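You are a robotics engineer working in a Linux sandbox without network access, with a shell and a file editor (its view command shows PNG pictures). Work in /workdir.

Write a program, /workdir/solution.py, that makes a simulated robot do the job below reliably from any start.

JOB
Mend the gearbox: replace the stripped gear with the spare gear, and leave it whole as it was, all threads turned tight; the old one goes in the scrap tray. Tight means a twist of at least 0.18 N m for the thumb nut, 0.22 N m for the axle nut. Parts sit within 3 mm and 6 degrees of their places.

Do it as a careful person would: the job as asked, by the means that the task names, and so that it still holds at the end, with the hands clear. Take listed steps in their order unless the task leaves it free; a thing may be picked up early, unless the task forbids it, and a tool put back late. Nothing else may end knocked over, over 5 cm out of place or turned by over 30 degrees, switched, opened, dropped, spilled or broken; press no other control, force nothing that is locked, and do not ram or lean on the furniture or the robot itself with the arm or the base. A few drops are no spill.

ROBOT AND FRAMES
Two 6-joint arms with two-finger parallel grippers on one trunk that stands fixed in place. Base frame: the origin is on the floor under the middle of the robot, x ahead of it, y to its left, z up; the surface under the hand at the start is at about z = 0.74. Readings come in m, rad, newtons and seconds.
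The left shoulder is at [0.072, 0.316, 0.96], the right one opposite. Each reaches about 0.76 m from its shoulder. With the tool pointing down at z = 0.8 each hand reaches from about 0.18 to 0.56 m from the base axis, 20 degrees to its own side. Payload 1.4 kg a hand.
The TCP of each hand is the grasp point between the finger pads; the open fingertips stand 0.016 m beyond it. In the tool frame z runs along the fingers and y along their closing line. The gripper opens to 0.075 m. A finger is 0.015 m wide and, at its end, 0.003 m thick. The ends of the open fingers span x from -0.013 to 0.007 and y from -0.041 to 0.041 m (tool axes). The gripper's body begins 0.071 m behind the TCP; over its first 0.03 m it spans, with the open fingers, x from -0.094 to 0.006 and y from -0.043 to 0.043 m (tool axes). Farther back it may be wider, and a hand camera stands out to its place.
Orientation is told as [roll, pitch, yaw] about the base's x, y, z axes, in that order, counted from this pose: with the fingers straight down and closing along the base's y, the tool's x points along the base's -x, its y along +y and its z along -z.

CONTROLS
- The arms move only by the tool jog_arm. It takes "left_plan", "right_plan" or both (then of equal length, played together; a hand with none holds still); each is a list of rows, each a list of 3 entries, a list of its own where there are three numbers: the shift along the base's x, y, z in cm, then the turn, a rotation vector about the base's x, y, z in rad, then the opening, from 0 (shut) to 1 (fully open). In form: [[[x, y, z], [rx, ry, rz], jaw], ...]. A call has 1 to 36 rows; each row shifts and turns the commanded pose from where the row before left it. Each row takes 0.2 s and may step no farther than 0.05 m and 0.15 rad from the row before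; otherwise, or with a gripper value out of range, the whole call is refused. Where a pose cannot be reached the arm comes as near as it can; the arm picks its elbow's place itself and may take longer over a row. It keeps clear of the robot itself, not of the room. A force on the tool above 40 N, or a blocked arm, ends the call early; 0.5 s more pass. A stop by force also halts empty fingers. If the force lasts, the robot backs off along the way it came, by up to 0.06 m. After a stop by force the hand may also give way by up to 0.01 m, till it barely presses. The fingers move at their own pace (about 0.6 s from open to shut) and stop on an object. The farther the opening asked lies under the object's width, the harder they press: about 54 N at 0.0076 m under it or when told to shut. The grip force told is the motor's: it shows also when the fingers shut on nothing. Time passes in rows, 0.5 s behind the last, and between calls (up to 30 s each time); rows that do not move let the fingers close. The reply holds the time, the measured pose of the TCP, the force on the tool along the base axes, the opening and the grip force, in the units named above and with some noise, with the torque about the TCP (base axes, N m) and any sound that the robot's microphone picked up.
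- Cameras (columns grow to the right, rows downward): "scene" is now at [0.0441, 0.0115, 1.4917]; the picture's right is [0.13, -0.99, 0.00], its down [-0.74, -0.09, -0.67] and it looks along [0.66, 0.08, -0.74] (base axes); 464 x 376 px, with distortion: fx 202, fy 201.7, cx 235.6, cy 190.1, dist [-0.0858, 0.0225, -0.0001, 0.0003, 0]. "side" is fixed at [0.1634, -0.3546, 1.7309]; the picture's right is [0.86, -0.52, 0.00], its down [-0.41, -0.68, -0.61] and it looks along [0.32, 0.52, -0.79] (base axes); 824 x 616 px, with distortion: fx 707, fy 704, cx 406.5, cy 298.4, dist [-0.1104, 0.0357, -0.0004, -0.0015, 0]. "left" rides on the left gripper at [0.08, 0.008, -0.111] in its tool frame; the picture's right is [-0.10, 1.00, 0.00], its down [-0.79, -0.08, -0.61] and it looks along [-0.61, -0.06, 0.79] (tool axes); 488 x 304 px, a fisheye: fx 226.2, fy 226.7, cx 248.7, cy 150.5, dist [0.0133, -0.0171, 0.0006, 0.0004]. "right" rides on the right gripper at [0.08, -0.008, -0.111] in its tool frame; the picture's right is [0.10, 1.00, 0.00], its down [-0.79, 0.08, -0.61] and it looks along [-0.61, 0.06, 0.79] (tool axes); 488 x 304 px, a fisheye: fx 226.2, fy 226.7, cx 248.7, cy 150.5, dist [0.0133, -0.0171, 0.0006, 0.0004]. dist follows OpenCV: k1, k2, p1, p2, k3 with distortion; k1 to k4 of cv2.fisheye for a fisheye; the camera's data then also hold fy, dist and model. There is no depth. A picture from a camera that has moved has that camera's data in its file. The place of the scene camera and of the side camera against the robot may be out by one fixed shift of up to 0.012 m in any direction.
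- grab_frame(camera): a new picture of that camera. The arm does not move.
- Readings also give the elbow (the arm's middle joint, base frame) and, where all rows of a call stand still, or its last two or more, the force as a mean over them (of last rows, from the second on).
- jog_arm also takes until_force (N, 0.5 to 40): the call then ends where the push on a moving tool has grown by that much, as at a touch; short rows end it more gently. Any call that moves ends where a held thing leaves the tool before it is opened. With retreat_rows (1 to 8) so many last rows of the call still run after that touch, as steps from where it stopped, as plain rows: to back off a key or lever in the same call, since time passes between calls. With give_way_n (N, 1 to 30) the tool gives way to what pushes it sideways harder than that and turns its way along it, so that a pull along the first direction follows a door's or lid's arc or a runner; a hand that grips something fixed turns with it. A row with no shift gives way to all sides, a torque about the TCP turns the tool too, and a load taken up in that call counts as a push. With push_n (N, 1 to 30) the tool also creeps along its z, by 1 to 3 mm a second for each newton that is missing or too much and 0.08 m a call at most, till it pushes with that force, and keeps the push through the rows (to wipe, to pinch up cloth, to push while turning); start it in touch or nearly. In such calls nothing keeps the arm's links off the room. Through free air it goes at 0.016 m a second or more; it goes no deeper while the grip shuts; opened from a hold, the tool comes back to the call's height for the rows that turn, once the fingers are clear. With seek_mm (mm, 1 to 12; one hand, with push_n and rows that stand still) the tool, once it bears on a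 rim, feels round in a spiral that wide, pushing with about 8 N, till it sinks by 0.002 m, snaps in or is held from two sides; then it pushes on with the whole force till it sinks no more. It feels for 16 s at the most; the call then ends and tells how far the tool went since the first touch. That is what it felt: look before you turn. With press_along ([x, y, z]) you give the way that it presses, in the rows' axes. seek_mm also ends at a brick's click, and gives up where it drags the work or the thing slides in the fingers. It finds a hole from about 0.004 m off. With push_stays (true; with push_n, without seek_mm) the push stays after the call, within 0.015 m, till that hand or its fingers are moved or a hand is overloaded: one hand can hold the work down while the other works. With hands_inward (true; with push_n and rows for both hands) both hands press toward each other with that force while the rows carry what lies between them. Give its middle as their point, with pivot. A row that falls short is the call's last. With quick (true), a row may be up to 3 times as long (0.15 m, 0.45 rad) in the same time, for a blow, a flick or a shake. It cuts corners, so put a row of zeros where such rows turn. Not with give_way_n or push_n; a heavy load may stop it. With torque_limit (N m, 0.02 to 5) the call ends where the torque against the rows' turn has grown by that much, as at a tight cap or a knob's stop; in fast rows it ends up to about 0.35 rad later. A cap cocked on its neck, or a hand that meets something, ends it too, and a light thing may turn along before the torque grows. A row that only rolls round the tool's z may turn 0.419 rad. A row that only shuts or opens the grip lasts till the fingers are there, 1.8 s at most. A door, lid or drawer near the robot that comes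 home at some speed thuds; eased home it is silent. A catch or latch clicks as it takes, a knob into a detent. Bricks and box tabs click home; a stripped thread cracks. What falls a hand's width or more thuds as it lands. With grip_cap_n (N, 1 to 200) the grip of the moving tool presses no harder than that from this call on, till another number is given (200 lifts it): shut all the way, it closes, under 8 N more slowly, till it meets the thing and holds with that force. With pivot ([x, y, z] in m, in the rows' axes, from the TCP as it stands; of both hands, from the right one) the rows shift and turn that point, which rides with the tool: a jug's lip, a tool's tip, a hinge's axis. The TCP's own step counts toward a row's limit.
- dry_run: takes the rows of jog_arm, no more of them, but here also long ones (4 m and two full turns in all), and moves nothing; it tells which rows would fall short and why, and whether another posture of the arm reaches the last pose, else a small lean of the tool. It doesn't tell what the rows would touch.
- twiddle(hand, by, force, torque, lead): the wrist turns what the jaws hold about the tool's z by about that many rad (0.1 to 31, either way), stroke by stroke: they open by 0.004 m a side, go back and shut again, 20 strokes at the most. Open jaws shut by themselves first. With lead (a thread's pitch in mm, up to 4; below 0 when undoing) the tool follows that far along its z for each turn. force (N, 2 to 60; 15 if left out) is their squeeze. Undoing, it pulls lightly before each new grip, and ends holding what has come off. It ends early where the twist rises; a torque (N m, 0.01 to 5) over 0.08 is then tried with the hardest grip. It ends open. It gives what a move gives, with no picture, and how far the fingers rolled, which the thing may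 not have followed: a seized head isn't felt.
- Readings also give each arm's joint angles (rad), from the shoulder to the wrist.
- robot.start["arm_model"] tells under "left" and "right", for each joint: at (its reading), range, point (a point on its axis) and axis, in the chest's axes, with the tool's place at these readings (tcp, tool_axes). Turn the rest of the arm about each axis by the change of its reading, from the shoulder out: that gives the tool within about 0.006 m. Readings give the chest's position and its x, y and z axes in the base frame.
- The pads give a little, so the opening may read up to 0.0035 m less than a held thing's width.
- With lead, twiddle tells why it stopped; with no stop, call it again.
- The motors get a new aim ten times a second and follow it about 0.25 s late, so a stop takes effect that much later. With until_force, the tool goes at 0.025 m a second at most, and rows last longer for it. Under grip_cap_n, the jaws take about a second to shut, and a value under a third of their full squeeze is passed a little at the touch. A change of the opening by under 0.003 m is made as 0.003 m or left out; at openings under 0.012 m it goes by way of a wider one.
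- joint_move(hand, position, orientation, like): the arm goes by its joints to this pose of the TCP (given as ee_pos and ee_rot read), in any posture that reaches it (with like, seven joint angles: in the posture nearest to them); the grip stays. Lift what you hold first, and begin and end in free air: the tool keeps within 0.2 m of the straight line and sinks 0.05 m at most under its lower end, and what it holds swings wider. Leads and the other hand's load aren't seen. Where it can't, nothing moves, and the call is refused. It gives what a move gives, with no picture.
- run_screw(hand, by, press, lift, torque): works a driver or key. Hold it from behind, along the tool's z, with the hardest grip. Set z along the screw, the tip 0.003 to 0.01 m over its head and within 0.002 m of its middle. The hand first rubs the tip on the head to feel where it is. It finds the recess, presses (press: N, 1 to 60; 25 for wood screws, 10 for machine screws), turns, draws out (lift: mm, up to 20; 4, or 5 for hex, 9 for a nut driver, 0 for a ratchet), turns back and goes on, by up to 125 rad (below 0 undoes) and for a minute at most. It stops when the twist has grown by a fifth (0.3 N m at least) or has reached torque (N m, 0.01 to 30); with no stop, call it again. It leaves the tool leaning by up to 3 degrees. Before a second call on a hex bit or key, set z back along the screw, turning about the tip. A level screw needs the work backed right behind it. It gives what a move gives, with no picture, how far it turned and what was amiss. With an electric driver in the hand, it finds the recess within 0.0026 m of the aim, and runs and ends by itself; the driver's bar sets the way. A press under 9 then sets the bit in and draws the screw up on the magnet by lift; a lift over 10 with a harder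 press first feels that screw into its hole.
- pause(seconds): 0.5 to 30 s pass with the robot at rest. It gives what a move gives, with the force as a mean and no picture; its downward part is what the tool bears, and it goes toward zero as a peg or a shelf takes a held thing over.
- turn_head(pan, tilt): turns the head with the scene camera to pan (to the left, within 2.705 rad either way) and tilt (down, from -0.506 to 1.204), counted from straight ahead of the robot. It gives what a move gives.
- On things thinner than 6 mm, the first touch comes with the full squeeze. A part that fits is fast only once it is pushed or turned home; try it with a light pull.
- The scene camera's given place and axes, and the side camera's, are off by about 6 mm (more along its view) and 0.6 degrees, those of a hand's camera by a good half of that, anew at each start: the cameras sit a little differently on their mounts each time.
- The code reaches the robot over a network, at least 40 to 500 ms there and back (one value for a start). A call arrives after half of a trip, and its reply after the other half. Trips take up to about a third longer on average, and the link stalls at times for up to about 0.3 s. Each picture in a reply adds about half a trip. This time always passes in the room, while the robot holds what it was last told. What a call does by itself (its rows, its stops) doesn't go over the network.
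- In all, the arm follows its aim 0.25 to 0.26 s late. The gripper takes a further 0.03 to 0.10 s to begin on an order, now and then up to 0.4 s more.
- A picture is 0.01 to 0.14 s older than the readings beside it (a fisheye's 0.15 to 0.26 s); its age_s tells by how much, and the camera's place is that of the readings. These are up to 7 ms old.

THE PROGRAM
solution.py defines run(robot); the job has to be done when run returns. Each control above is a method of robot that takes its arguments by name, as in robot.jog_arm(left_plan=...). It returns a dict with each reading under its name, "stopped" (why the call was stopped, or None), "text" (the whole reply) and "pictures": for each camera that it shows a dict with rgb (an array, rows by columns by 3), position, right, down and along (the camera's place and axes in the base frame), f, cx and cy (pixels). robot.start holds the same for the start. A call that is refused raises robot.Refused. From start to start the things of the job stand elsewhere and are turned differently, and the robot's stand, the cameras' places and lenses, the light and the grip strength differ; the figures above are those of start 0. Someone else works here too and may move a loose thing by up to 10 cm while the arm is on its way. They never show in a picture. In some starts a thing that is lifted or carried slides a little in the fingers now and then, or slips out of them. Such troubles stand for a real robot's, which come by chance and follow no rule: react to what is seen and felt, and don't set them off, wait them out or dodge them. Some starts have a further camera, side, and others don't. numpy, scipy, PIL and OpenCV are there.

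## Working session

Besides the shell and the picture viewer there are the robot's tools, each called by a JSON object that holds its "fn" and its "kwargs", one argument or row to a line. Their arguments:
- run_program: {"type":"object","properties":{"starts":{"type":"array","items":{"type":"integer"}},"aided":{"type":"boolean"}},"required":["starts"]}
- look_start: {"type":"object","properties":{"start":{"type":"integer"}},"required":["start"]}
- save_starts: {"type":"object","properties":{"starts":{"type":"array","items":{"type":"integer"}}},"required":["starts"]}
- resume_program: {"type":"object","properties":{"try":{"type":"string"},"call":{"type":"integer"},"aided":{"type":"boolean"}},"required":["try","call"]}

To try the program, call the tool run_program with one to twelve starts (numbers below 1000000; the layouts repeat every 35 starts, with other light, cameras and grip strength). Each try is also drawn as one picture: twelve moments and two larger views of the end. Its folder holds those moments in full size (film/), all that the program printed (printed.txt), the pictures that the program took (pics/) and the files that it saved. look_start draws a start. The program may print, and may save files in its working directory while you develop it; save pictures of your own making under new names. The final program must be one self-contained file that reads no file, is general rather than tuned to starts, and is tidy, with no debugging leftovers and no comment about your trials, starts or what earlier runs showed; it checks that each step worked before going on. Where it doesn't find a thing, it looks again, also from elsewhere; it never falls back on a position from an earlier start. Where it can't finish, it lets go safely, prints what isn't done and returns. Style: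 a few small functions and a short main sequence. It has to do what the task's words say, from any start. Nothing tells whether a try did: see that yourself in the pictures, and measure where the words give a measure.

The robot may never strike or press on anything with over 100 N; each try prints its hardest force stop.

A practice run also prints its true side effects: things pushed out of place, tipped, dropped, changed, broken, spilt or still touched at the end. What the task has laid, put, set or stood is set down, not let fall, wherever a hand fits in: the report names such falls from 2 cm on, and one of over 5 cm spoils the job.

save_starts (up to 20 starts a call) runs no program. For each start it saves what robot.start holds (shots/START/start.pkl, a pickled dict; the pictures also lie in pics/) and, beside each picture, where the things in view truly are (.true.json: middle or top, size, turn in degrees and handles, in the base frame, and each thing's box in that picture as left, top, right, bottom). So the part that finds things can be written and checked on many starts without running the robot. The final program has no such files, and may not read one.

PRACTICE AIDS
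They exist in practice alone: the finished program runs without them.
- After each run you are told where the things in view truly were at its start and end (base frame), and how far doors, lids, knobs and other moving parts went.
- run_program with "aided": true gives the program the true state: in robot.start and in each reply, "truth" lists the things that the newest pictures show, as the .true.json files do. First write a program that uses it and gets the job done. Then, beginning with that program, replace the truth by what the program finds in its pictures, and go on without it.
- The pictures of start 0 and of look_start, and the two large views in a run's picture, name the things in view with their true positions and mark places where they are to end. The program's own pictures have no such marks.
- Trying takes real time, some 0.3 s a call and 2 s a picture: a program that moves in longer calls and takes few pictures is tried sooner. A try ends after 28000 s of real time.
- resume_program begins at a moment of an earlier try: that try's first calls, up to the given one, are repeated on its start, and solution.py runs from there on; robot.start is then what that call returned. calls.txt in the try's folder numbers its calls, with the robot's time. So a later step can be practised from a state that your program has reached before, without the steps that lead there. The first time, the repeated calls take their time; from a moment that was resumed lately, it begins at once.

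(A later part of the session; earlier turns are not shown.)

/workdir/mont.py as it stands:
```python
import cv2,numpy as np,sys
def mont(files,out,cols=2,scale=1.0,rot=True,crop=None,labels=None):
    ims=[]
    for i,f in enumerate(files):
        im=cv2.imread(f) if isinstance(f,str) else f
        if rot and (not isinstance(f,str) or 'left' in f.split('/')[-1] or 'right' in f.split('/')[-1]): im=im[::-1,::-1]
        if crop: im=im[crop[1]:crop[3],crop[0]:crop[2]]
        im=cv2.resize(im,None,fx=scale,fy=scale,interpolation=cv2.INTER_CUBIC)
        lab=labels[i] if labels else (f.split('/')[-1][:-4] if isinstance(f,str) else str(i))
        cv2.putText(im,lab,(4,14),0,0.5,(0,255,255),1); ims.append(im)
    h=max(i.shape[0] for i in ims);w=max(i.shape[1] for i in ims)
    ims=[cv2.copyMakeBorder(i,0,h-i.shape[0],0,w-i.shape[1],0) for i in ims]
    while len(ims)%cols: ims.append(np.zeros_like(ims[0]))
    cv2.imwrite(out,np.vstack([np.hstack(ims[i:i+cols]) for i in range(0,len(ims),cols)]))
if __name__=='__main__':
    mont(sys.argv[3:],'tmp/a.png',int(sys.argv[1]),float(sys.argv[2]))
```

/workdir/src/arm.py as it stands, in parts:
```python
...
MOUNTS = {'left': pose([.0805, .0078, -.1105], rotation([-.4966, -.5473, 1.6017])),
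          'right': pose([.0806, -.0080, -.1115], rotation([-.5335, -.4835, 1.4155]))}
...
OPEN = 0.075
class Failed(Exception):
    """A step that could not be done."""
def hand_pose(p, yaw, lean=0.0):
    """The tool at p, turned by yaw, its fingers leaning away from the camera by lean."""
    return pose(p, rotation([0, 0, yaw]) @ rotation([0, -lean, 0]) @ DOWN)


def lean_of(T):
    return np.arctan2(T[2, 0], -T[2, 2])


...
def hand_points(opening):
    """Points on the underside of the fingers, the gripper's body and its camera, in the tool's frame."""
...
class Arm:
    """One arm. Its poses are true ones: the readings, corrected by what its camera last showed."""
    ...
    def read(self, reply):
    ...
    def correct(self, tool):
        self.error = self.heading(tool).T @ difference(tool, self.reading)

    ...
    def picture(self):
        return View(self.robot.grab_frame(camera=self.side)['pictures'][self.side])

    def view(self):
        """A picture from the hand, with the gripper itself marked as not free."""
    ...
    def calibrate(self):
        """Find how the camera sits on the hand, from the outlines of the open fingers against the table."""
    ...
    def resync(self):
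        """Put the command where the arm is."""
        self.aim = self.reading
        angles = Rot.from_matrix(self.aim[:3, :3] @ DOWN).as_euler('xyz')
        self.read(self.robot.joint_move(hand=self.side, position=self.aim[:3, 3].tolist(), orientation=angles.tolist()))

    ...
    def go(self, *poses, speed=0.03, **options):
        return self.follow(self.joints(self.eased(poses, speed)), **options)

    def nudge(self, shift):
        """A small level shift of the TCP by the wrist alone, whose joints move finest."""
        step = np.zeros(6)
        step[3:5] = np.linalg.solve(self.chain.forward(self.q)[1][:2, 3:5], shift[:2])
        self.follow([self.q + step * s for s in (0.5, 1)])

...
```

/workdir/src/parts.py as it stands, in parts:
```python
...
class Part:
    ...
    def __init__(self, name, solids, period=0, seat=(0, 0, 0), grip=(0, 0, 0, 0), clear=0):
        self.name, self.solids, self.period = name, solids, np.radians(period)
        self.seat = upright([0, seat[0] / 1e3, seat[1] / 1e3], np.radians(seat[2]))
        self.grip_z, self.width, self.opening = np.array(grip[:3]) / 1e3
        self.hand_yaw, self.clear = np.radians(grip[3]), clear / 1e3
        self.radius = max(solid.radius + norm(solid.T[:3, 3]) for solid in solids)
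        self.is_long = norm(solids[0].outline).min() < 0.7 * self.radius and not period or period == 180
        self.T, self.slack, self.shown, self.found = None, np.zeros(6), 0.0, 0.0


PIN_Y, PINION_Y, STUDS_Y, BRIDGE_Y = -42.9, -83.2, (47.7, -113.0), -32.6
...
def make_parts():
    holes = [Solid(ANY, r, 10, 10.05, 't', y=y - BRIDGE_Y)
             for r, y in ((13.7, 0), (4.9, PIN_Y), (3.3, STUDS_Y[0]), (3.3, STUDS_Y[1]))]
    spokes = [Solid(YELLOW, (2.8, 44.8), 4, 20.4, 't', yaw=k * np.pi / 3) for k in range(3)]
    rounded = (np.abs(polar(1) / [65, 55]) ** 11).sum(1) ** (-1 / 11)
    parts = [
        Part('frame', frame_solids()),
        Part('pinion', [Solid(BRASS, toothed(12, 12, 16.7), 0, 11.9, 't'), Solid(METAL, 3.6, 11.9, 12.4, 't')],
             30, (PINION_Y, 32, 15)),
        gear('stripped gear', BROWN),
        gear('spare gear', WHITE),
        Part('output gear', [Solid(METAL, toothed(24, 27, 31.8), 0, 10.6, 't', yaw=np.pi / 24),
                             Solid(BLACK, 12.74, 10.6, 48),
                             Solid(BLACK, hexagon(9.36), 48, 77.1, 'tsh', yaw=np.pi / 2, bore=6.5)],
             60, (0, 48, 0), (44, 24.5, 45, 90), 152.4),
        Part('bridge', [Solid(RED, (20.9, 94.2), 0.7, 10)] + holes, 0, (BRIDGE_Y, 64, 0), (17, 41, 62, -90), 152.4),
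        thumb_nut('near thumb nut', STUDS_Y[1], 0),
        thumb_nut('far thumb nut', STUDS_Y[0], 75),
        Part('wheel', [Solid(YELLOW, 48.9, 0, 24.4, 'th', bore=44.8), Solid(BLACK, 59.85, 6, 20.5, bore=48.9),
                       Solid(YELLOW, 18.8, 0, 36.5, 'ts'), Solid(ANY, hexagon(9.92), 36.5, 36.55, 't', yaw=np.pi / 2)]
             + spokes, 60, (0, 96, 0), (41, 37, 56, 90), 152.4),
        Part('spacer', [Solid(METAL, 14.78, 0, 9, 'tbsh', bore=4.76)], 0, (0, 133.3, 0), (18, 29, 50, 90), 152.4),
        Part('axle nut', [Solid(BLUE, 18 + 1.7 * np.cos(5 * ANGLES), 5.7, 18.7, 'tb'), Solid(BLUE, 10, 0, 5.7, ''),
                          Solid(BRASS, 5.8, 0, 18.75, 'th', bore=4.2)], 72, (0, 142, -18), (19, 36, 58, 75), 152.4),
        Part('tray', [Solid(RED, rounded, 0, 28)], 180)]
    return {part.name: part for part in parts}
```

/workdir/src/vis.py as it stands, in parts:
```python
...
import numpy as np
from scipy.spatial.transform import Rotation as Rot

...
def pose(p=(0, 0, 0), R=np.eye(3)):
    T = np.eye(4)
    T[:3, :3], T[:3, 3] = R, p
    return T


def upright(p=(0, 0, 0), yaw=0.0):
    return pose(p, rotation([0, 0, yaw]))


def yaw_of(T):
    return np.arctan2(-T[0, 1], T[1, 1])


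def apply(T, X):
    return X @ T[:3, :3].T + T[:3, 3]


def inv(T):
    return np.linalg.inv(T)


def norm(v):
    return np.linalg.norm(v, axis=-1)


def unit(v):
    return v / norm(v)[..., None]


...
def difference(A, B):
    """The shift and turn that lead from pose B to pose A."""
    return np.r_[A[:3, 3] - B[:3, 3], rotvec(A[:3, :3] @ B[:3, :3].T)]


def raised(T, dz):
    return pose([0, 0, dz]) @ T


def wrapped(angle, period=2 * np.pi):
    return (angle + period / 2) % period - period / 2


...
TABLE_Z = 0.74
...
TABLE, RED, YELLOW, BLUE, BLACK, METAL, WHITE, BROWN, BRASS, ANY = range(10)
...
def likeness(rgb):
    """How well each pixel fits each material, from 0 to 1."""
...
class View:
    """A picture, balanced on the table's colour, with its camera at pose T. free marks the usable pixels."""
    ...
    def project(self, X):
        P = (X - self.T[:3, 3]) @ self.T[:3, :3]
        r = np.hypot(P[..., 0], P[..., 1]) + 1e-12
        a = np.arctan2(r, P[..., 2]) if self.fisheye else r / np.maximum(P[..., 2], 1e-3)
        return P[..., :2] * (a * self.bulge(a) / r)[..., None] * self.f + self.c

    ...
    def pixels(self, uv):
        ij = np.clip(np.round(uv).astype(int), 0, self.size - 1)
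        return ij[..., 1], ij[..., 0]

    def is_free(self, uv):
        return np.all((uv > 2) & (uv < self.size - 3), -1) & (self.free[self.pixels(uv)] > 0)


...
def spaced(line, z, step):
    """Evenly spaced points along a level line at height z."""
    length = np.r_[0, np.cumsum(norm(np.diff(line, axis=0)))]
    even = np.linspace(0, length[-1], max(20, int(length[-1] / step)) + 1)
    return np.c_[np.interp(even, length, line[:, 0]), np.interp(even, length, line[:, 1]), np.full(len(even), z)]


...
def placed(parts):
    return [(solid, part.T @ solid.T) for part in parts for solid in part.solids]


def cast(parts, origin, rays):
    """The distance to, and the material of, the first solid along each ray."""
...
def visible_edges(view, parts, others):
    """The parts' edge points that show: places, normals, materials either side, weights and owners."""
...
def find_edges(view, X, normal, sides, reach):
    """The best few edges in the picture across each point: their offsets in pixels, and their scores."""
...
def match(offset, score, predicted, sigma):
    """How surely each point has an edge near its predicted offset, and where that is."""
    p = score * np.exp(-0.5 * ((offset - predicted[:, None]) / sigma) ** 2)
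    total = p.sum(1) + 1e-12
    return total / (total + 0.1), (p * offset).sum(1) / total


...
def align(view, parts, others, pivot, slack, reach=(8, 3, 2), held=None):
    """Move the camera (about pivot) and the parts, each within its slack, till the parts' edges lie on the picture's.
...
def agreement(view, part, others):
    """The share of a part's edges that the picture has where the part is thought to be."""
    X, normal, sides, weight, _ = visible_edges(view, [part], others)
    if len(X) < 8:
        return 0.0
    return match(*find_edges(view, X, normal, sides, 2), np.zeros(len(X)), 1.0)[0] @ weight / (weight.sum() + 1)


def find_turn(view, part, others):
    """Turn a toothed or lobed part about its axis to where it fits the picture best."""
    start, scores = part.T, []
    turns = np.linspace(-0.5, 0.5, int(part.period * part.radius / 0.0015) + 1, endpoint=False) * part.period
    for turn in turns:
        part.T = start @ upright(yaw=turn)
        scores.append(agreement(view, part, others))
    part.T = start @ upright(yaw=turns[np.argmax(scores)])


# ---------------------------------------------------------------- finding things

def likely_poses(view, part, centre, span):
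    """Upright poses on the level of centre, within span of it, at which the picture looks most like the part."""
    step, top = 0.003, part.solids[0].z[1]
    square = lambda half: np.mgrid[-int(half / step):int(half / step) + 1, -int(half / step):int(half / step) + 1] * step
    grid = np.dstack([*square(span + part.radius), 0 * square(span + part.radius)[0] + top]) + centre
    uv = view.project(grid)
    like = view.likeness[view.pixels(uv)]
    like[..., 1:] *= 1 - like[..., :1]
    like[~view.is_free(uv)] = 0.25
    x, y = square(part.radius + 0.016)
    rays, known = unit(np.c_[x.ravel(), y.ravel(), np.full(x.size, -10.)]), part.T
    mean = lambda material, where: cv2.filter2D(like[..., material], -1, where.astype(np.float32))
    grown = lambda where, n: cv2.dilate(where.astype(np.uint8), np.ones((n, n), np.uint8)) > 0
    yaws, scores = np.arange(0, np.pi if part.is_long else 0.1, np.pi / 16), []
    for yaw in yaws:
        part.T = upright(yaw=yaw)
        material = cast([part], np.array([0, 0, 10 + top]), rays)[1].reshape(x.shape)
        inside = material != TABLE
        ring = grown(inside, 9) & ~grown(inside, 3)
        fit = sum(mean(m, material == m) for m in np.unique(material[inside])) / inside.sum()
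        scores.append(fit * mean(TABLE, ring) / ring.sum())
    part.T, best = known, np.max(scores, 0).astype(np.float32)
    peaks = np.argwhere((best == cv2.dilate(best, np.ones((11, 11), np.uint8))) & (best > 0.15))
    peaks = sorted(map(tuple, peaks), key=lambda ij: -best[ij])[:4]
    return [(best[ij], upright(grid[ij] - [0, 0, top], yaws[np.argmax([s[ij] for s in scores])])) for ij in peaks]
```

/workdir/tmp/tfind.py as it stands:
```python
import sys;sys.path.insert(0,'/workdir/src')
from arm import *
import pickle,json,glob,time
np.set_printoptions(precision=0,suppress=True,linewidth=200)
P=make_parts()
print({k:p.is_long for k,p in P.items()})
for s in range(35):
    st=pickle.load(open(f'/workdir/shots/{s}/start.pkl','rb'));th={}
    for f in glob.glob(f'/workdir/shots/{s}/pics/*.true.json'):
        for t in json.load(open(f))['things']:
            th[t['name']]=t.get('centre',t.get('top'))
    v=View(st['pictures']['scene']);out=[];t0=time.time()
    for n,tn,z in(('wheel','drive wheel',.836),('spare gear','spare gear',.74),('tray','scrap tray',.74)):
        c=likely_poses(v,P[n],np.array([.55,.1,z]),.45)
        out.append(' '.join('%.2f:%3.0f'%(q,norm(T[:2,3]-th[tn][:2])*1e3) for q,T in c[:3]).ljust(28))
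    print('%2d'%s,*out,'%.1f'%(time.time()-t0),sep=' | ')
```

```bash
cd /workdir; python - <<'E'
s=open('/workdir/src/parts.py').read()
s=s.replace("        self.is_long = norm(solids[0].outline).min() < 0.7 * self.radius and not period or period == 180\n","        self.is_long = period >= 180\n")
s=s.replace("+ holes, 0, (BRIDGE_Y, 64, 0)","+ holes, 360, (BRIDGE_Y, 64, 0)")
open('/workdir/src/parts.py','w').write(s)
s=open('/workdir/src/vis.py').read()
a=s.index("def find_turn")
s=s[:a]+'''def find_turn(view, part, others):
    """Turn a part about its axis to where its teeth, lobes or holes fit the picture best."""
    step = np.pi if part.is_long else 0.0015 / part.radius
    start, turns, scores = part.T, wrapped(np.arange(0, part.period - 1e-6, step), part.period), []
    for turn in turns:
        part.T = start @ upright(yaw=turn)
        scores.append(agreement(view, part, others))
    part.T = start @ upright(yaw=turns[np.argmax(scores)]) if scores else start


# ---------------------------------------------------------------- finding things

STEP = 0.003


def square(half):
    n = int(half / STEP)
    return np.moveaxis(np.mgrid[-n:n + 1, -n:n + 1], 0, -1) * STEP


def footprint(part, yaw):
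    """The part's materials as seen from above, the cells that show it, and a ring of cells around it."""
    cells, known = square(part.radius + 0.016), part.T
    part.T = upright(yaw=yaw)
    rays = unit(np.insert(cells.reshape(-1, 2), 2, -10.0, 1))
    material = cast([part], np.array([0, 0, 10.0]), rays)[1].reshape(cells.shape[:2])
    part.T, whole = known, ndimage.binary_fill_holes(material != TABLE)
    return material, material != TABLE, ndimage.maximum_filter(whole, 9) & ~ndimage.maximum_filter(whole, 3)


def likely_poses(view, part, centre, span):
    """Scores and upright poses, level with centre and within span of it, where the picture looks most like the part."""
    top = part.solids[0].z[1]
    grid = np.insert(square(span + part.radius), 2, top, 2) + centre
    uv = view.project(grid)
    free = view.is_free(uv).astype(np.float32)
    like = view.likeness[view.pixels(uv)] * free[..., None]
    like[..., 1:] *= 1 - like[..., :1]
    total = lambda image, cells: cv2.filter2D(image, -1, cells.astype(np.float32), borderType=cv2.BORDER_CONSTANT)
    yaws, scores = np.arange(16 if part.is_long else 1) * np.pi / 16, []
    for yaw in yaws:
        material, inside, ring = footprint(part, yaw)
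        fit = sum(total(like[..., m], material == m) for m in np.unique(material[inside]))
        around = total(like[..., TABLE], ring) / (total(free, ring) * 0.8 + ring.sum() * 0.2)
        scores.append(fit / (total(free, inside) * 0.6 + inside.sum() * 0.4) * around ** 2)
    best, turn = np.max(scores, 0), yaws[np.argmax(scores, 0)]
    peaks = np.argwhere((best == ndimage.maximum_filter(best, 15)) & (best > 0.12))
    peaks = sorted(map(tuple, peaks), key=lambda ij: -best[ij])[:3]
    return [(best[ij], upright(grid[ij] - [0, 0, top], turn[ij])) for ij in peaks]
'''
s=s.replace("from scipy.spatial","from scipy import ndimage\nfrom scipy.spatial")
open('/workdir/src/vis.py','w').write(s)
E
python tmp/tfind.py; python mont.py 3 1.3 shots/{0,12,16,24,33,22}/pics/000_scene.png
```

```text
{'frame': False, 'pinion': False, 'stripped gear': False, 'spare gear': False, 'output gear': False, 'bridge': True, 'near thumb nut': False, 'far thumb nut': False, 'wheel': False, 'spacer': False, 'axle nut': False, 'tray': True}
 0 | 0.29: 13 0.13:117            | 0.89: 17 0.28:251 0.22:255   | 0.43: 13 0.42: 21 0.17:471   | 1.2
 1 | 0.33: 23 0.13:644            | 0.74: 22 0.28:341 0.22:329   | 0.48: 26 0.14:455            | 0.9
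 2 | 0.32: 10 0.14:699 0.13:120   | 0.86: 13 0.26:277 0.24:162   | 0.42: 12 0.42: 29 0.18:460   | 0.8
 3 | 0.32:  3 0.15:278 0.14:754   | 0.95:  5 0.28:261 0.22:392   | 0.43: 22 0.43: 12 0.18:439   | 0.9
 4 | 0.18:603 0.14:604 0.14:112   | 0.91: 13 0.26:221 0.24:286   | 0.39: 29 0.38: 12 0.17:346   | 0.9
 5 | 0.33: 12 0.14:697 0.13:705   | 0.94:  7 0.27:358 0.24:361   | 0.39: 17 0.37: 19 0.18:353   | 0.9
 6 | 0.23: 11 0.15:124 0.15:117   | 0.93:  5 0.28:311 0.23:136   | 0.48: 10 0.47: 19 0.16:193   | 0.8
 7 | 0.31: 10 0.13:299 0.13:116   | 0.92: 10 0.27:330 0.23:409   | 0.36: 11 0.17:252            | 0.8
 8 | 0.14:114 0.13:130 0.13:534   | 0.91:  4 0.28:227 0.24:612   | 0.41:  9 0.16:322            | 0.8
 9 | 0.26: 10 0.13:425 0.13:467   | 0.90: 13 0.26:130 0.24:372   | 0.46: 26 0.46: 23 0.16:224   | 0.8
10 | 0.30:  6 0.13:621 0.13:110   | 0.94:  9 0.27:227 0.23:387   | 0.51: 13 0.17:374            | 0.8
11 | 0.14:114 0.14:124 0.13:531   | 0.94: 10 0.26:512 0.25:421   | 0.46:  4 0.16:233            | 0.8
12 | 0.16:119 0.16:652 0.14:662   | 0.92: 13 0.27:197 0.18:169   | 0.46: 26 0.46:  9 0.17:407   | 0.8
13 | 0.16:  7 0.16:129 0.14:111   | 0.90:  9 0.25:263 0.25:254   | 0.43: 12 0.42: 17 0.16:349   | 0.9
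14 | 0.17:665 0.14:662            | 0.69: 22 0.26:212 0.21:121   | 0.45: 20 0.44: 33 0.15:405   | 0.8
15 | 0.24: 11 0.17:141 0.15: 99   | 0.93: 14 0.28:179 0.23:327   | 0.45: 26 0.17:407            | 0.8
16 | 0.14:113 0.14:118 0.13:147   | 0.94: 11 0.28:241 0.24:304   | 0.53: 11 0.17:384            | 0.8
17 | 0.23:  7 0.17:114 0.16:124   | 0.96: 10 0.28:388 0.20:449   | 0.43: 22 0.42: 16 0.16:381   | 1.0
18 | 0.33:  4 0.14:128 0.12:682   | 0.93:  7 0.25:253 0.24:270   | 0.39: 12 0.17:459            | 1.0
19 | 0.16:123 0.13:632 0.12:598   | 0.94: 10 0.28:167 0.21:155   | 0.45: 12 0.44: 19 0.16:396   | 1.0
20 | 0.14:124 0.14:123 0.13:151   | 0.94:  3 0.27:458 0.23:328   | 0.42: 24 0.42: 13 0.17:384   | 1.0
21 | 0.31: 16 0.15:130 0.13:641   | 0.93: 13 0.27:304 0.24:148   | 0.44: 34 0.43:  6 0.17:281   | 1.0
22 | 0.15:135 0.13:587 0.13:127   | 0.93: 27 0.25:328 0.24:163   | 0.46: 50 0.45: 12 0.16:301   | 0.9
23 | 0.15:115 0.14:122 0.14:111   | 0.93: 16 0.26:243 0.25:292   | 0.47: 13 0.16:246            | 0.8
24 | 0.16:136 0.14:159 0.13: 14   | 0.64: 11 0.25:631 0.23:131   | 0.32: 49 0.13:451            | 0.8
25 | 0.33:  6 0.13:619 0.12:662   | 0.47: 16 0.28:230 0.23:349   | 0.48: 15 0.14:391            | 0.8
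26 | 0.16:136 0.15:153 0.14:103   | 0.90: 12 0.27:141 0.24:613   | 0.40:  4 0.39: 30 0.16:411   | 0.8
27 | 0.17:145 0.14:113 0.13: 16   | 0.95: 13 0.25:489 0.24:758   | 0.42: 29 0.17:448            | 0.9
28 | 0.15:115 0.15:139 0.14:125   | 0.92: 11 0.26:288 0.24:226   | 0.44: 32 0.43:  3 0.16:371   | 1.1
29 | 0.17:142 0.14:108 0.14:  9   | 0.93:  5 0.28:163 0.25:579   | 0.41: 29 0.31:  7 0.17:446   | 0.8
30 | 0.15:112 0.13:625 0.13:589   | 0.94: 13 0.28:305 0.23:380   | 0.45: 13 0.45: 21 0.17:331   | 0.9
31 | 0.15:706 0.14: 25 0.14:709   | 0.94: 17 0.27:327 0.22: 94   | 0.42:  3 0.41: 27 0.17:287   | 0.9
32 | 0.15:133 0.13:146 0.13:121   | 0.93: 15 0.25:356 0.21:425   | 0.43: 28 0.42: 22 0.17:368   | 0.8
33 | 0.14:112 0.12:140 0.12:608   | 0.29:348 0.21:176 0.21:187   | 0.38: 39 0.37: 11 0.17:491   | 0.8
34 | 0.14:107 0.12:607 0.12:647   | 0.85: 12 0.25:357 0.22: 76   | 0.43: 36 0.42: 11 0.16:425   | 0.8
```

View /workdir/tmp/a.png

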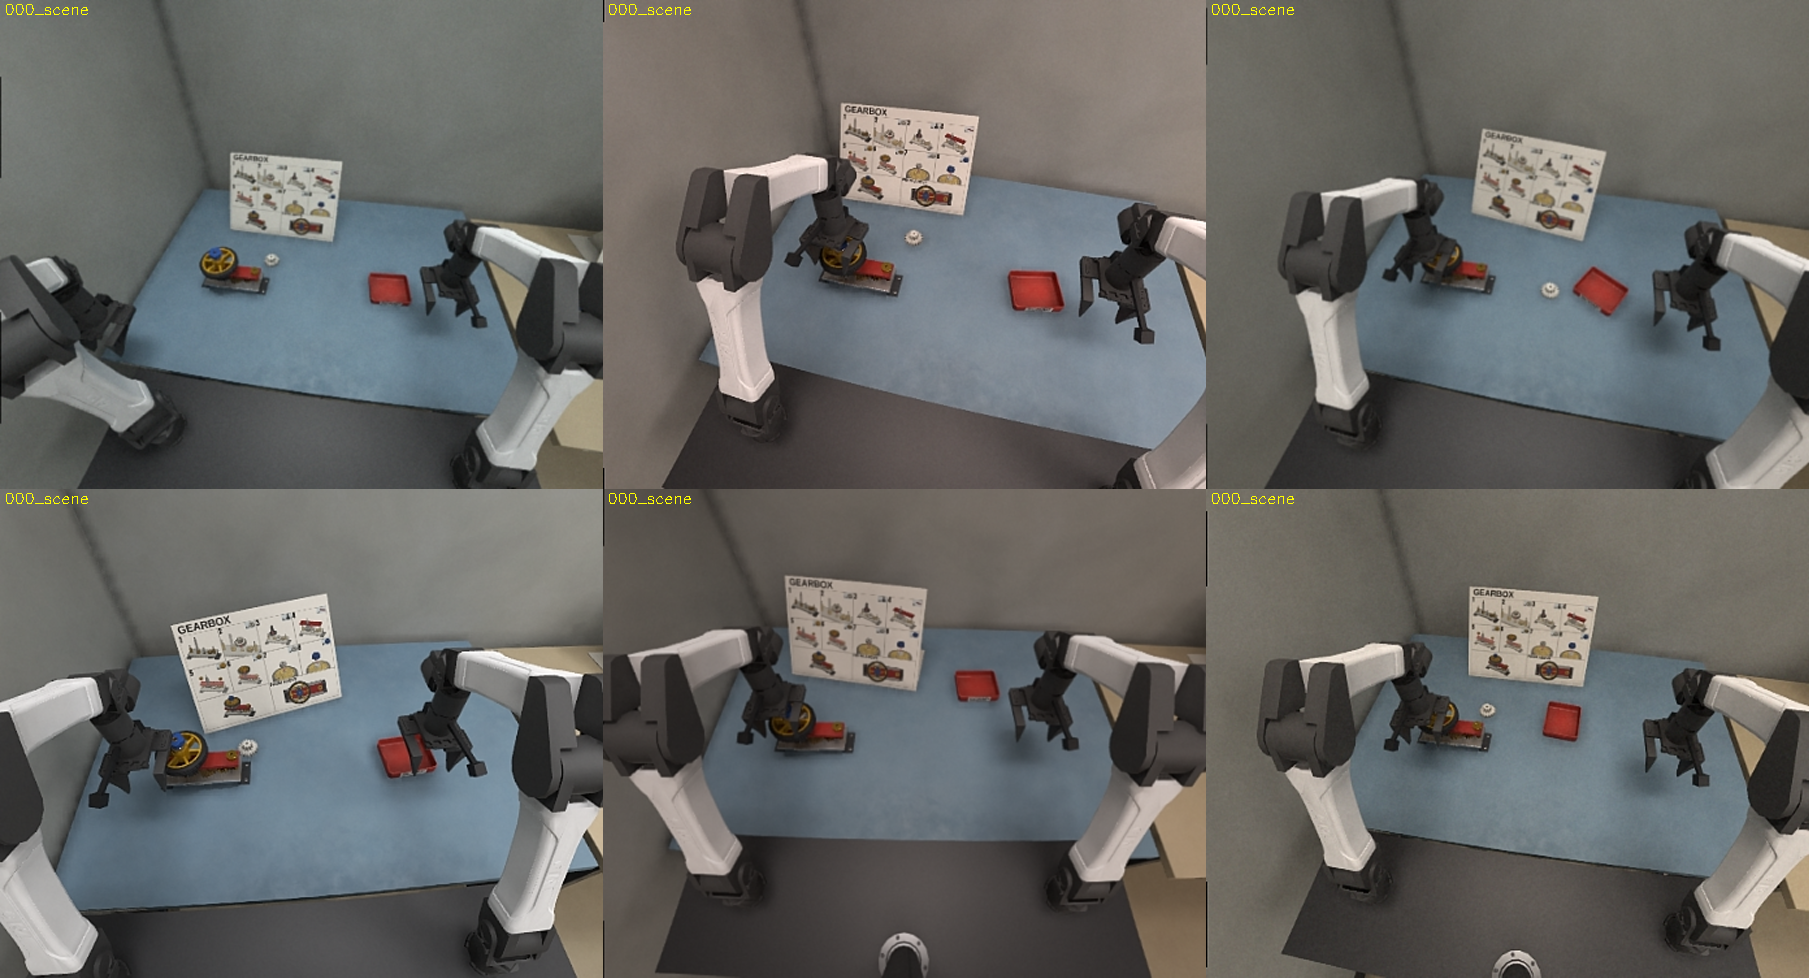

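```bash
cd /workdir; python - <<'E'
import sys;sys.path.insert(0,'/workdir/src')
from arm import *
import pickle
from mont import mont
P=make_parts();ims=[]
for s,c in ((0,(.54,-.203)),(22,(.615,-.064)),(33,(.668,-.217))):
    st=pickle.load(open(f'/workdir/shots/{s}/start.pkl','rb'));v=View(st['pictures']['scene'])
    grid=np.insert(square(.12),2,.768,2)+[*c,0];uv=v.project(grid);L=v.likeness[v.pixels(uv)]
    ims+=[np.clip(v.rgb[v.pixels(uv)][...,::-1]*1.3,0,255).astype(np.uint8),(np.dstack([L[...,TABLE],L[...,YELLOW],L[...,RED]])*255).astype(np.uint8)]
    print(v.rgb[v.pixels(uv)][40,40])
m,i,r=footprint(P['tray'],0);ims.append((np.dstack([i,r,r*0])*255).astype(np.uint8))
m,i,r=footprint(P['wheel'],0);ims.append((np.dstack([m==YELLOW,r,m==BLACK])*255).astype(np.uint8))
mont(ims,'tmp/a.png',4,4,rot=False)
E
```

```text
[167.2651    63.99349   58.296585]
[146.72652   56.097187  48.18726 ]
[151.74908   54.248528  47.83937 ]
```

View /workdir/tmp/a.png

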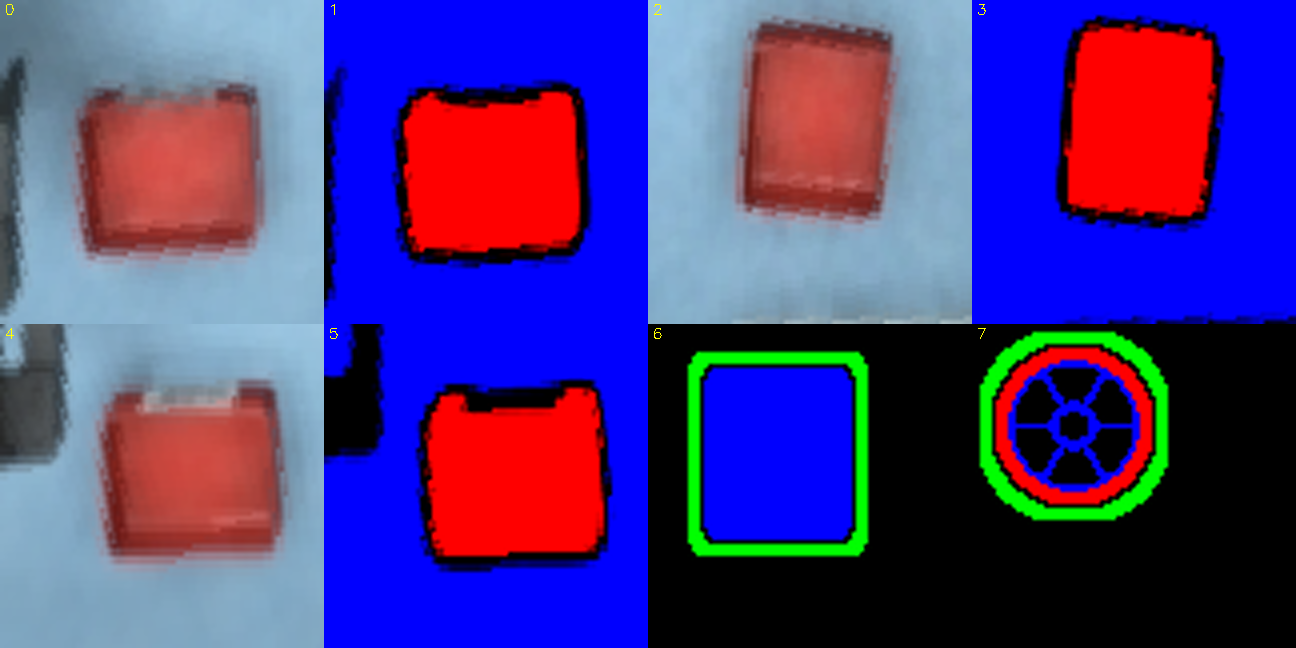

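```bash
cd /workdir; python - <<'E'
s=open('/workdir/src/vis.py').read()
s=s.replace("""    cells, known = square(part.radius + 0.016), part.T""","""    gap = 0.003 + np.ptp(part.solids[0].z) / 2
    cells, known = square(part.radius + gap + 0.012), part.T""")
s=s.replace("""    part.T, whole = known, ndimage.binary_fill_holes(material != TABLE)
    return material, material != TABLE, ndimage.maximum_filter(whole, 9) & ~ndimage.maximum_filter(whole, 3)""","""    part.T, away = known, ndimage.distance_transform_edt(~ndimage.binary_fill_holes(material != TABLE)) * STEP
    return material, material != TABLE, (away > gap) & (away < gap + 0.01)""")
s=s.replace("""    top = part.solids[0].z[1]
    grid = np.insert(square(span + part.radius), 2, top, 2) + centre""","""    middle = part.solids[0].z.mean() + 0.003
    grid = np.insert(square(span + part.radius), 2, middle, 2) + centre""")
s=s.replace("grid[ij] - [0, 0, top]","grid[ij] - [0, 0, middle]")
open('/workdir/src/vis.py','w').write(s)
E
python tmp/tfind.py | cut -c1-110 | head -36
```

```text
{'frame': False, 'pinion': False, 'stripped gear': False, 'spare gear': False, 'output gear': False, 'bridge':
 0 | 0.31: 17 0.19:698 0.15:688   | 0.96: 20 0.28:253 0.23:259   | 0.97: 16 0.19:483            | 1.2
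 1 | 0.35: 17 0.19:693 0.17:685   | 0.74: 22 0.29:343 0.23:333   | 0.93: 20 0.15:474 0.14:457   | 1.0
 2 | 0.33: 12 0.22:705 0.15:698   | 0.96: 16 0.27:275 0.25:162   | 0.95: 19 0.19:472            | 0.9
 3 | 0.34:  6 0.22:753 0.17:270   | 0.97:  2 0.28:263 0.23:393   | 0.97:  3 0.19:452            | 0.9
 4 | 0.24:610 0.16:604 0.16:136   | 0.96: 15 0.26:228 0.25:288   | 0.89: 23 0.19:353            | 0.9
 5 | 0.33:  8 0.23:700 0.15:695   | 0.96:  7 0.27:363 0.25:364   | 0.93:  3 0.20:364            | 0.9
 6 | 0.27: 13 0.24:605 0.18:134   | 0.93:  5 0.29:315 0.24:134   | 0.98:  6 0.17:199            | 0.9
 7 | 0.34:  9 0.22:701 0.16:288   | 0.93: 10 0.28:332 0.23:412   | 0.63: 17 0.18:261            | 0.9
 8 | 0.19:599 0.17:104 0.16:585   | 0.91:  5 0.28:225 0.25:611   | 0.89:  6 0.17:329            | 0.9
 9 | 0.28: 14 0.17:489 0.15:191   | 0.95: 14 0.26:132 0.24:368   | 0.96: 12 0.16:222            | 0.9
10 | 0.32:  8 0.16:685 0.16:281   | 0.96:  9 0.28:229 0.24:119   | 0.96: 10 0.18:384            | 0.9
11 | 0.18:593 0.16:104 0.15:133   | 0.96:  9 0.26:514 0.25:427   | 0.97: 13 0.17:241            | 0.9
12 | 0.25:655 0.17:648 0.17:113   | 0.97: 13 0.28:199 0.22:629   | 0.99: 21 0.18:416            | 0.9
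13 | 0.23:598 0.17:606 0.17:134   | 0.95:  9 0.26:264 0.25:259   | 0.94: 12 0.18:354            | 1.1
14 | 0.22:672 0.12:131            | 0.73: 22 0.27:214 0.24:115   | 0.99: 21 0.16:414 0.16:403   | 1.0
15 | 0.27:  9 0.20:609 0.16: 94   | 0.96: 17 0.28:183 0.24:330   | 0.91: 15 0.18:413            | 0.9
16 | 0.17:644 0.15:105 0.14:131   | 0.96: 12 0.28:246 0.24:304   | 0.96: 12 0.17:393            | 0.9
17 | 0.24:604 0.24:  6 0.17:109   | 0.97: 12 0.29:388 0.20:450   | 0.97: 21 0.17:386            | 0.9
18 | 0.34:  7 0.22:695 0.16:688   | 0.95:  7 0.26:257 0.25:273   | 0.89: 12 0.18:471            | 0.9
19 | 0.21:652 0.17:116 0.15:638   | 0.95: 11 0.29:167 0.22:153   | 0.98: 11 0.17:405            | 0.9
20 | 0.21:644 0.16:645 0.15:114   | 0.97:  3 0.27:463 0.25:863   | 0.97:  7 0.18:393            | 0.9
21 | 0.35: 11 0.21:704 0.15:122   | 0.97: 11 0.27:303 0.25:151   | 0.96:  7 0.18:290            | 1.0
22 | 0.19:638 0.16:128 0.14:590   | 0.96: 24 0.26:327 0.25:165   | 0.94: 20 0.17:309            | 1.0
23 | 0.21:595 0.17:601 0.16:108   | 0.93: 19 0.27:246 0.26:300   | 0.99: 17 0.17:248            | 1.0
24 | 0.17: 38 0.14:154 0.13:111   | 0.67:  9 0.25:135 0.25:631   | 0.47:  7 0.16:466            | 0.9
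25 | 0.33: 14 0.16:684 0.15:626   | 0.48: 17 0.29:229 0.23:349   | 0.96: 16 0.17:394            | 0.9
26 | 0.18:585 0.18:154 0.15:100   | 0.96: 13 0.28:144 0.26:612   | 0.94: 10 0.17:421            | 0.9
27 | 0.16: 38 0.15:477 0.15:150   | 0.96: 13 0.26:487 0.23:141   | 0.59: 13 0.18:454            | 0.9
28 | 0.18:595 0.17:106 0.16:109   | 0.96:  9 0.27:289 0.24:226   | 0.96: 14 0.17:381            | 0.9
29 | 0.18:598 0.17: 33 0.16: 11   | 0.97:  5 0.28:164 0.24:579   | 0.79:  8 0.18:455            | 0.9
30 | 0.19:648 0.16:105 0.15:593   | 0.95: 16 0.28:307 0.24:385   | 0.97: 19 0.17:341            | 1.0
31 | 0.21:706 0.18: 22 0.17:701   | 0.96: 15 0.27:330 0.23: 98   | 0.94: 16 0.18:293            | 0.9
32 | 0.20:644 0.16:126 0.16:639   | 0.96: 15 0.26:358 0.23:429   | 0.95: 14 0.17:367            | 1.0
33 | 0.16:630 0.15:103 0.13:702   | 0.29:349 0.23:173 0.23:329   | 0.92: 20 0.18:502            | 0.9
34 | 0.17:629 0.16: 99 0.13:629   | 0.91: 15 0.27:358 0.23:202   | 0.94: 19 0.17:431            | 0.9
```

```bash
cd /workdir; cat > src/bench.py <<'E'
from arm import *


# ---------------------------------------------------------------- the bench: what stands where, and getting about

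ON_SEAT = np.array([0, 0, 0, 0, 0, 0.1])
ON_TABLE = np.array([0.005, 0.005, 0, 0, 0, 0.1])
IN_HAND = np.array([0.002, 0.002, 0.002, 0.03, 0.03, 0.05])
TRACKED, LOST = np.repeat([0.003, 0.015], 3), np.repeat([0.01, 0.06], 3)
PAD = np.array([0.002, 0, 0.008])
CELL, MAP_CORNER, MAP_SIZE = 0.002, np.array([0.0, -0.7]), (500, 750)
SEEN = 0.4


class Slipped(Failed):
    """The part is not in the fingers."""


def grasp_pose(part, p, yaw, lean=0.0):
    return hand_pose(p + [0, 0, part.grip_z - PAD[2]], yaw, lean) @ pose(-PAD)


def underside(part):
    return np.vstack([apply(solid.T, spaced(solid.outline * scale, solid.z[0], 0.008))
                      for solid in part.solids[:2] for scale in (1, 0.7, 0.4, 0.1)])


def height_map(parts, margin):
    """How high things reach within margin of each cell of the table."""
    heights = np.full(MAP_SIZE, TABLE_Z, np.float32)
    for solid, T in sorted(placed(parts), key=lambda item: item[0].z[1] + item[1][2, 3]):
        top = apply(T, np.insert(solid.outline, 2, solid.z[1], 1))
        cv2.fillPoly(heights, [np.round((top[:, 1::-1] - MAP_CORNER[::-1]) / CELL).astype(np.int32)], top[:, 2].max())
    return cv2.dilate(heights, cv2.getStructuringElement(cv2.MORPH_ELLIPSE, (2 * int(margin / CELL) + 1,) * 2))


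def heights_under(heights, X):
    i, j = np.clip(np.round((X[:, :2] - MAP_CORNER) / CELL).astype(int), 0, np.array(MAP_SIZE) - 1).T
    return heights[i, j]


class Bench:
    def __init__(self, robot):
        self.robot, self.parts = robot, make_parts()
        self.left, self.right = Arm(robot, 'left'), Arm(robot, 'right')
        self.frame = self.parts['frame']
        self.mounted = [part for part in self.parts.values() if part.name not in ('spare gear', 'tray')]
        self.held = self.in_hand = None

    def standing(self, *without):
        return [part for part in self.parts.values() if part.T is not None and part not in (self.held, *without)]

    def seat(self, part):
        return self.frame.T @ part.seat

    def look(self, arm, part=None, slack=TRACKED, reach=(8, 3, 2)):
        """Correct the arm's pose, the held part's and that of one more part from a picture; return the picture."""
        view, tool, fitted = arm.view(), arm.tool, [p for p in self.mounted if p.T is not None]
        for p in fitted:
            p.slack = ON_SEAT * (0 < p.period < np.pi)
        if part not in (None, self.held, *fitted):
            part.slack = ON_TABLE
            fitted.append(part)
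        if self.held:
            self.held.T, self.held.slack = tool @ self.in_hand, IN_HAND
            fitted.append(self.held)
        align(view, fitted, self.standing(*fitted), tool[:3, 3], slack, reach, self.held)
        arm.correct(view.T @ inv(arm.mount))
        if self.held:
            self.in_hand = inv(arm.tool) @ self.held.T
        return view

    def move(self, arm, *poses, **options):
        """Go through poses in free air; fail if something is in the way or the held part is gone."""
        done = arm.go(*poses, **options)
        if not done:
            why = arm.stopped
            arm.resync()
        self.check_grip(arm)
        if not done:
            raise Failed(f'the {arm.side} arm was stopped: {why}')

    def check_grip(self, arm):
        if self.held and arm.width < self.held.width - 0.008:
            part, self.held = self.held, None
            raise Slipped(f'the {part.name} left the fingers')

    def travel(self, arm, goal):
        """Go to a pose over all that is in the way, and no higher than that needs."""
        heights, points = height_map(self.standing(), 0.012), hand_points(max(arm.width, arm.opening))
        if self.held:
            points = np.vstack([points, apply(self.in_hand, underside(self.held))])
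        a, b = (np.r_[T[:3, 3], yaw_of(T), lean_of(T)] for T in (arm.tool, goal))
        for end in (a, b):
            bearing = arm.chain.bearing(end)
            end[3] = bearing + wrapped(end[3] - bearing)
        way = np.linspace(a, b, 2 + int(max(norm(b[:2] - a[:2]) / 0.01, norm(b[3:] - a[3:]) / 0.08)))
        X = [apply(hand_pose(w[:3], *w[3:]), points) for w in way]
        need = way[:, 2] + 0.015 + [(heights_under(heights, x) - x[:, 2]).max() for x in X]
        need[0], need[-1] = max(need[0], a[2]), max(need[-1], b[2])
        need = ndimage.maximum_filter1d(np.maximum(need, min(a[2], b[2])), 3)
        way[:, 2] = np.minimum(np.maximum.accumulate(need), np.maximum.accumulate(need[::-1])[::-1])
        self.move(arm, *[hand_pose(w[:3], *w[3:]) for w in way], goal)
        arm.resync()

    def approach(self, arm, goal, tolerance=0.001):
        """Come slowly to a pose close by, and trim the hand's place there."""
        self.move(arm, goal, speed=0.006)
        for _ in range(2):
            off = goal[:3, 3] - arm.tool[:3, 3]
            if abs(off[2]) > 0.002:
                self.move(arm, goal, speed=0.006)
            elif norm(off[:2]) > tolerance:
                arm.nudge(off)

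    def grip(self, arm, part):
        arm.grip(0, grip_cap_n=40)
        if abs(arm.width - part.width) > 0.005:
            arm.grip(part.opening)
            raise Slipped(f'the fingers missed the {part.name}')
        if part in self.mounted:
            self.mounted.remove(part)
        self.held, self.in_hand = part, inv(arm.tool) @ part.T
        self.in_hand[1, 3] -= apply(self.in_hand, np.array([0, 0, part.grip_z - PAD[2]]))[1]

    def let_go(self, arm):
        """Open the fingers with no strain left in the arm, and draw them up."""
        part, self.held = self.held, None
        arm.resync()
        arm.grip(part.opening)
        self.move(arm, raised(arm.tool, 0.025), speed=0.01)
E
cat > dev.py <<'E'
"""development helpers: logging, checkpoints"""
import sys,pickle,os,time
sys.path.insert(0,'/workdir/src')
import numpy as np
np.set_printoptions(precision=1,suppress=True,linewidth=220)
TRUE={'wheel':'drive wheel','near thumb nut':'thumb nut','far thumb nut':'thumb nut','bridge':'bearing bridge','tray':'scrap tray'}
class Logged:
    def __init__(s,robot,n=0): s.r=robot;s.start=robot.start;s.Refused=robot.Refused;s.log=[];s.n=n;s.views=[];s.truth=None;s.last=None
    def __getattr__(s,name):
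        if name.startswith('__'): raise AttributeError(name)
        def f(**k):
            r=getattr(s.r,name)(**k);s.n+=1;s.log.append((s.n,name,k,{a:b for a,b in r.items() if a!='pictures'}))
            if r.get('pictures'): s.pic=list(r['pictures'].values())[0]
            if 'time_s' in r and 'left_ee_pos' in r: s.last=r
            if r.get('truth'): s.truth=r['truth']
            return r
        return f
def extra(r):
    return ' | '.join(l for l in r['text'].split('\n') if not l.startswith(('left_','right_','chest','head','time_s','left joints allow','right joints allow')))
def attach(b,robot): b.robot=b.left.robot=b.right.robot=robot
def save(b,tag=''):
    r=b.robot;attach(b,None);pickle.dump((b,r.n),open(f'state_{r.n}.pkl','wb'));attach(b,r);print('checkpoint',tag,r.n)
def load(robot,path):
    b,n=pickle.load(open('/workdir/runs/'+path,'rb'));attach(b,Logged(robot,n))
    if 'left_ee_pos' in robot.start: b.left.read(robot.start);b.right.read(robot.start)
    return b
def record(b,arm,view,tag=''):
    b.robot.views.append(dict(n=b.robot.n,tag=tag,pic=b.robot.pic,T=view.T,tool=arm.tool,side=arm.side,mount=arm.mount,width=arm.width,poses={k:p.T for k,p in b.parts.items()},
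        mounted=[p.name for p in b.mounted],held=b.held and b.held.name,found={k:(p.shown,p.found) for k,p in b.parts.items()},truth=b.robot.truth))
def truth(b,name):
    return [(np.array(t.get('centre',t.get('top')))*1e3,t.get('yaw'),t.get('tilt')) for t in (b.robot.truth or []) if t['name']==TRUE.get(name,name)]
def dump(b): pickle.dump((b.robot.log,b.robot.views),open('log.pkl','wb'))
E
cat > solution.py <<'E'
import sys;sys.path.insert(0,'/workdir')
from dev import *
from bench import *
R=np.radians
def run(robot):
    now=robot.start;lg=Logged(robot,840);lg.start=pickle.load(open('/workdir/shots/0/start.pkl','rb'))
    b=Bench(lg);arm=b.left;P=b.parts
    r=lg.pause(seconds=.5);arm.read(r);b.right.read(r);arm.resync();b.right.resync()
    arm.error=np.array([0.8,1.,-0.4,20.8,-13.9,-14.7])/1e3
    P['frame'].T=upright([.507,.35,.74]);P['pinion'].T=b.seat(P['pinion']);b.mounted=[P['frame'],P['pinion']]
    for n,p,y in(('spare gear',(.614,.213),-5),('output gear',(.408,.253),0),('wheel',(.291,.357),0),('axle nut',(.345,.345),0),('bridge',(.39,.062),90),('spacer',(.399,.517),0),('near thumb nut',(.294,.153),0),('far thumb nut',(.376,.151),0),('stripped gear',(.48,.015),0)):
        P[n].T=upright([*p,.74],R(y))
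    def look(part=None,tag='',**k):
        v=b.look(arm,part,**k);record(b,arm,v,tag)
        print(lg.n,'look',tag,'err',arm.error*1e3,{p.name:(int(p.shown),round(p.found,2)) for p in b.mounted+[x for x in(part,b.held) if x]},'hand',difference(b.in_hand,pose([0,0,0],b.in_hand[:3,:3]))[:3]*1e3 if b.held else '',b.in_hand[:2,2]*1e3 if b.held else '');return v
    def pick(g,yaw,lean):
        arm.opening=g.opening
        b.travel(arm,raised(grasp_pose(g,g.T[:3,3],yaw,lean),.04));v=look(g,'hover');find_turn(v,g,b.standing(g));look(g,'hover')
        print(g.T[:3,3]*1e3,np.degrees(yaw_of(g.T)),truth(b,g.name))
        yaw+=wrapped(yaw_of(g.T)+g.hand_yaw-yaw_of(g.seat)-yaw,g.period)
        b.approach(arm,grasp_pose(g,g.T[:3,3],yaw,lean));look(g,'at')
        b.grip(arm,g);print('width',arm.width*1e3);b.move(arm,raised(arm.tool,.03),speed=.01);look(None,'held')
    try:
        arm.grip(OPEN);print('cal',arm.calibrate(),difference(arm.mount,MOUNTS['left'])*1e3)
        b.travel(b.right,hand_pose([.35,-.33,.92],0))
        b.travel(arm,hand_pose([.45,.28,.92],0));look()
        g=P['spare gear']
        pick(g,R(20),R(30))
        T=upright([.53,.13,.74],yaw_of(g.T))@inv(b.in_hand)
        b.travel(arm,raised(T,.025));look();T=upright([.53,.13,.74],yaw_of(g.T))@inv(b.in_hand)
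        b.move(arm,raised(T,-.004),speed=.006);print('down',difference(arm.tool,T)*1e3,arm.force);g.T=upright([*(arm.tool@b.in_hand)[:2,3],.74],yaw_of(g.T));b.let_go(arm)
        pick(g,R(0),0)
        T=b.seat(g)@inv(b.in_hand)
        b.travel(arm,raised(T,.06));look(None,'over');print(truth(b,g.name),g.T[:3,3]*1e3)
        arm.grip(0)
        save(b)
    finally:
        dump(b)
E
cat > ov.py <<'E'
"""python3 ov.py run scale cols tags|numbers [crop] -> tmp/a.png pictures with the model's edges"""
import sys,pickle;sys.path.insert(0,'/workdir/src')
from bench import *
import glob,importlib.util
spec=importlib.util.spec_from_file_location('mont','/workdir/mont.py');M=importlib.util.module_from_spec(spec);spec.loader.exec_module(M)
class Fake:
    def __init__(s,pic): s.pic=pic
    def grab_frame(s,camera): return {'pictures':{camera:s.pic}}
def view_of(r):
    a=Arm.__new__(Arm);a.robot=Fake(r['pic']);a.side=r['side'];a.mount=r['mount'];a.width=r['width']
    a.__class__=type('A',(Arm,),{'tool':r['tool']});return a.view()
def parts_of(r):
    P=make_parts()
    for k,T in r['poses'].items(): P[k].T=T
    return P
def overlay(view,parts,scale=2,crop=None,dots=True):
    im=(255*np.clip(view.rgb[...,::-1]/235,0,1)**.7).astype(np.uint8);im=cv2.resize(im,None,fx=scale,fy=scale,interpolation=cv2.INTER_CUBIC)
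    if dots:
        fr=cv2.resize(view.free,None,fx=scale,fy=scale,interpolation=cv2.INTER_NEAREST);im[cv2.morphologyEx(fr,cv2.MORPH_GRADIENT,np.ones((2,2)))>0]=(255,0,255)
        X,n,sides,weight,_=visible_edges(view,parts,[])
        if len(X):
            w,t=match(*find_edges(view,X,n,sides,2),np.zeros(len(X)),.6)
            for p,ww in zip(view.project(X),w): cv2.circle(im,tuple(np.round(((p+.5)*scale-.5)*16).astype(int)),12,(0,255,0) if ww>.5 else (0,0,255) if ww<.2 else (0,160,255),-1,cv2.LINE_AA,4)
    if crop: im=im[int(crop[1]*scale):int(crop[3]*scale),int(crop[0]*scale):int(crop[2]*scale)]
    return im
if __name__=='__main__':
    log,views=pickle.load(open(glob.glob(f'runs/{sys.argv[1]}*/log.pkl')[0],'rb'))
    sel=sys.argv[4].split(',');views=[r for r in views if r['tag'] in sel or str(r['n']) in sel or sel==['all'] or any('-' in s and s[0].isdigit() and int(s.split('-')[0])<=r['n']<=int(s.split('-')[1]) for s in sel)]
    crop=(134,30,364,240) if 'crop' in sys.argv else None
    M.mont([overlay(view_of(r),[p for p in parts_of(r).values() if p.T is not None],float(sys.argv[2]),crop,'plain' not in sys.argv) for r in views],'tmp/a.png',int(sys.argv[3]),1,labels=[f"{r['n']} {r['tag']}" for r in views])
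E
mkdir -p attic; mv vis.py arm.py parts.py model0.py model1.py dbg.py devlog.py kin.py shapefit.py fitfinger.py crops.py show.py t[0-9]*.py attic/
```

```text
(no output)
```

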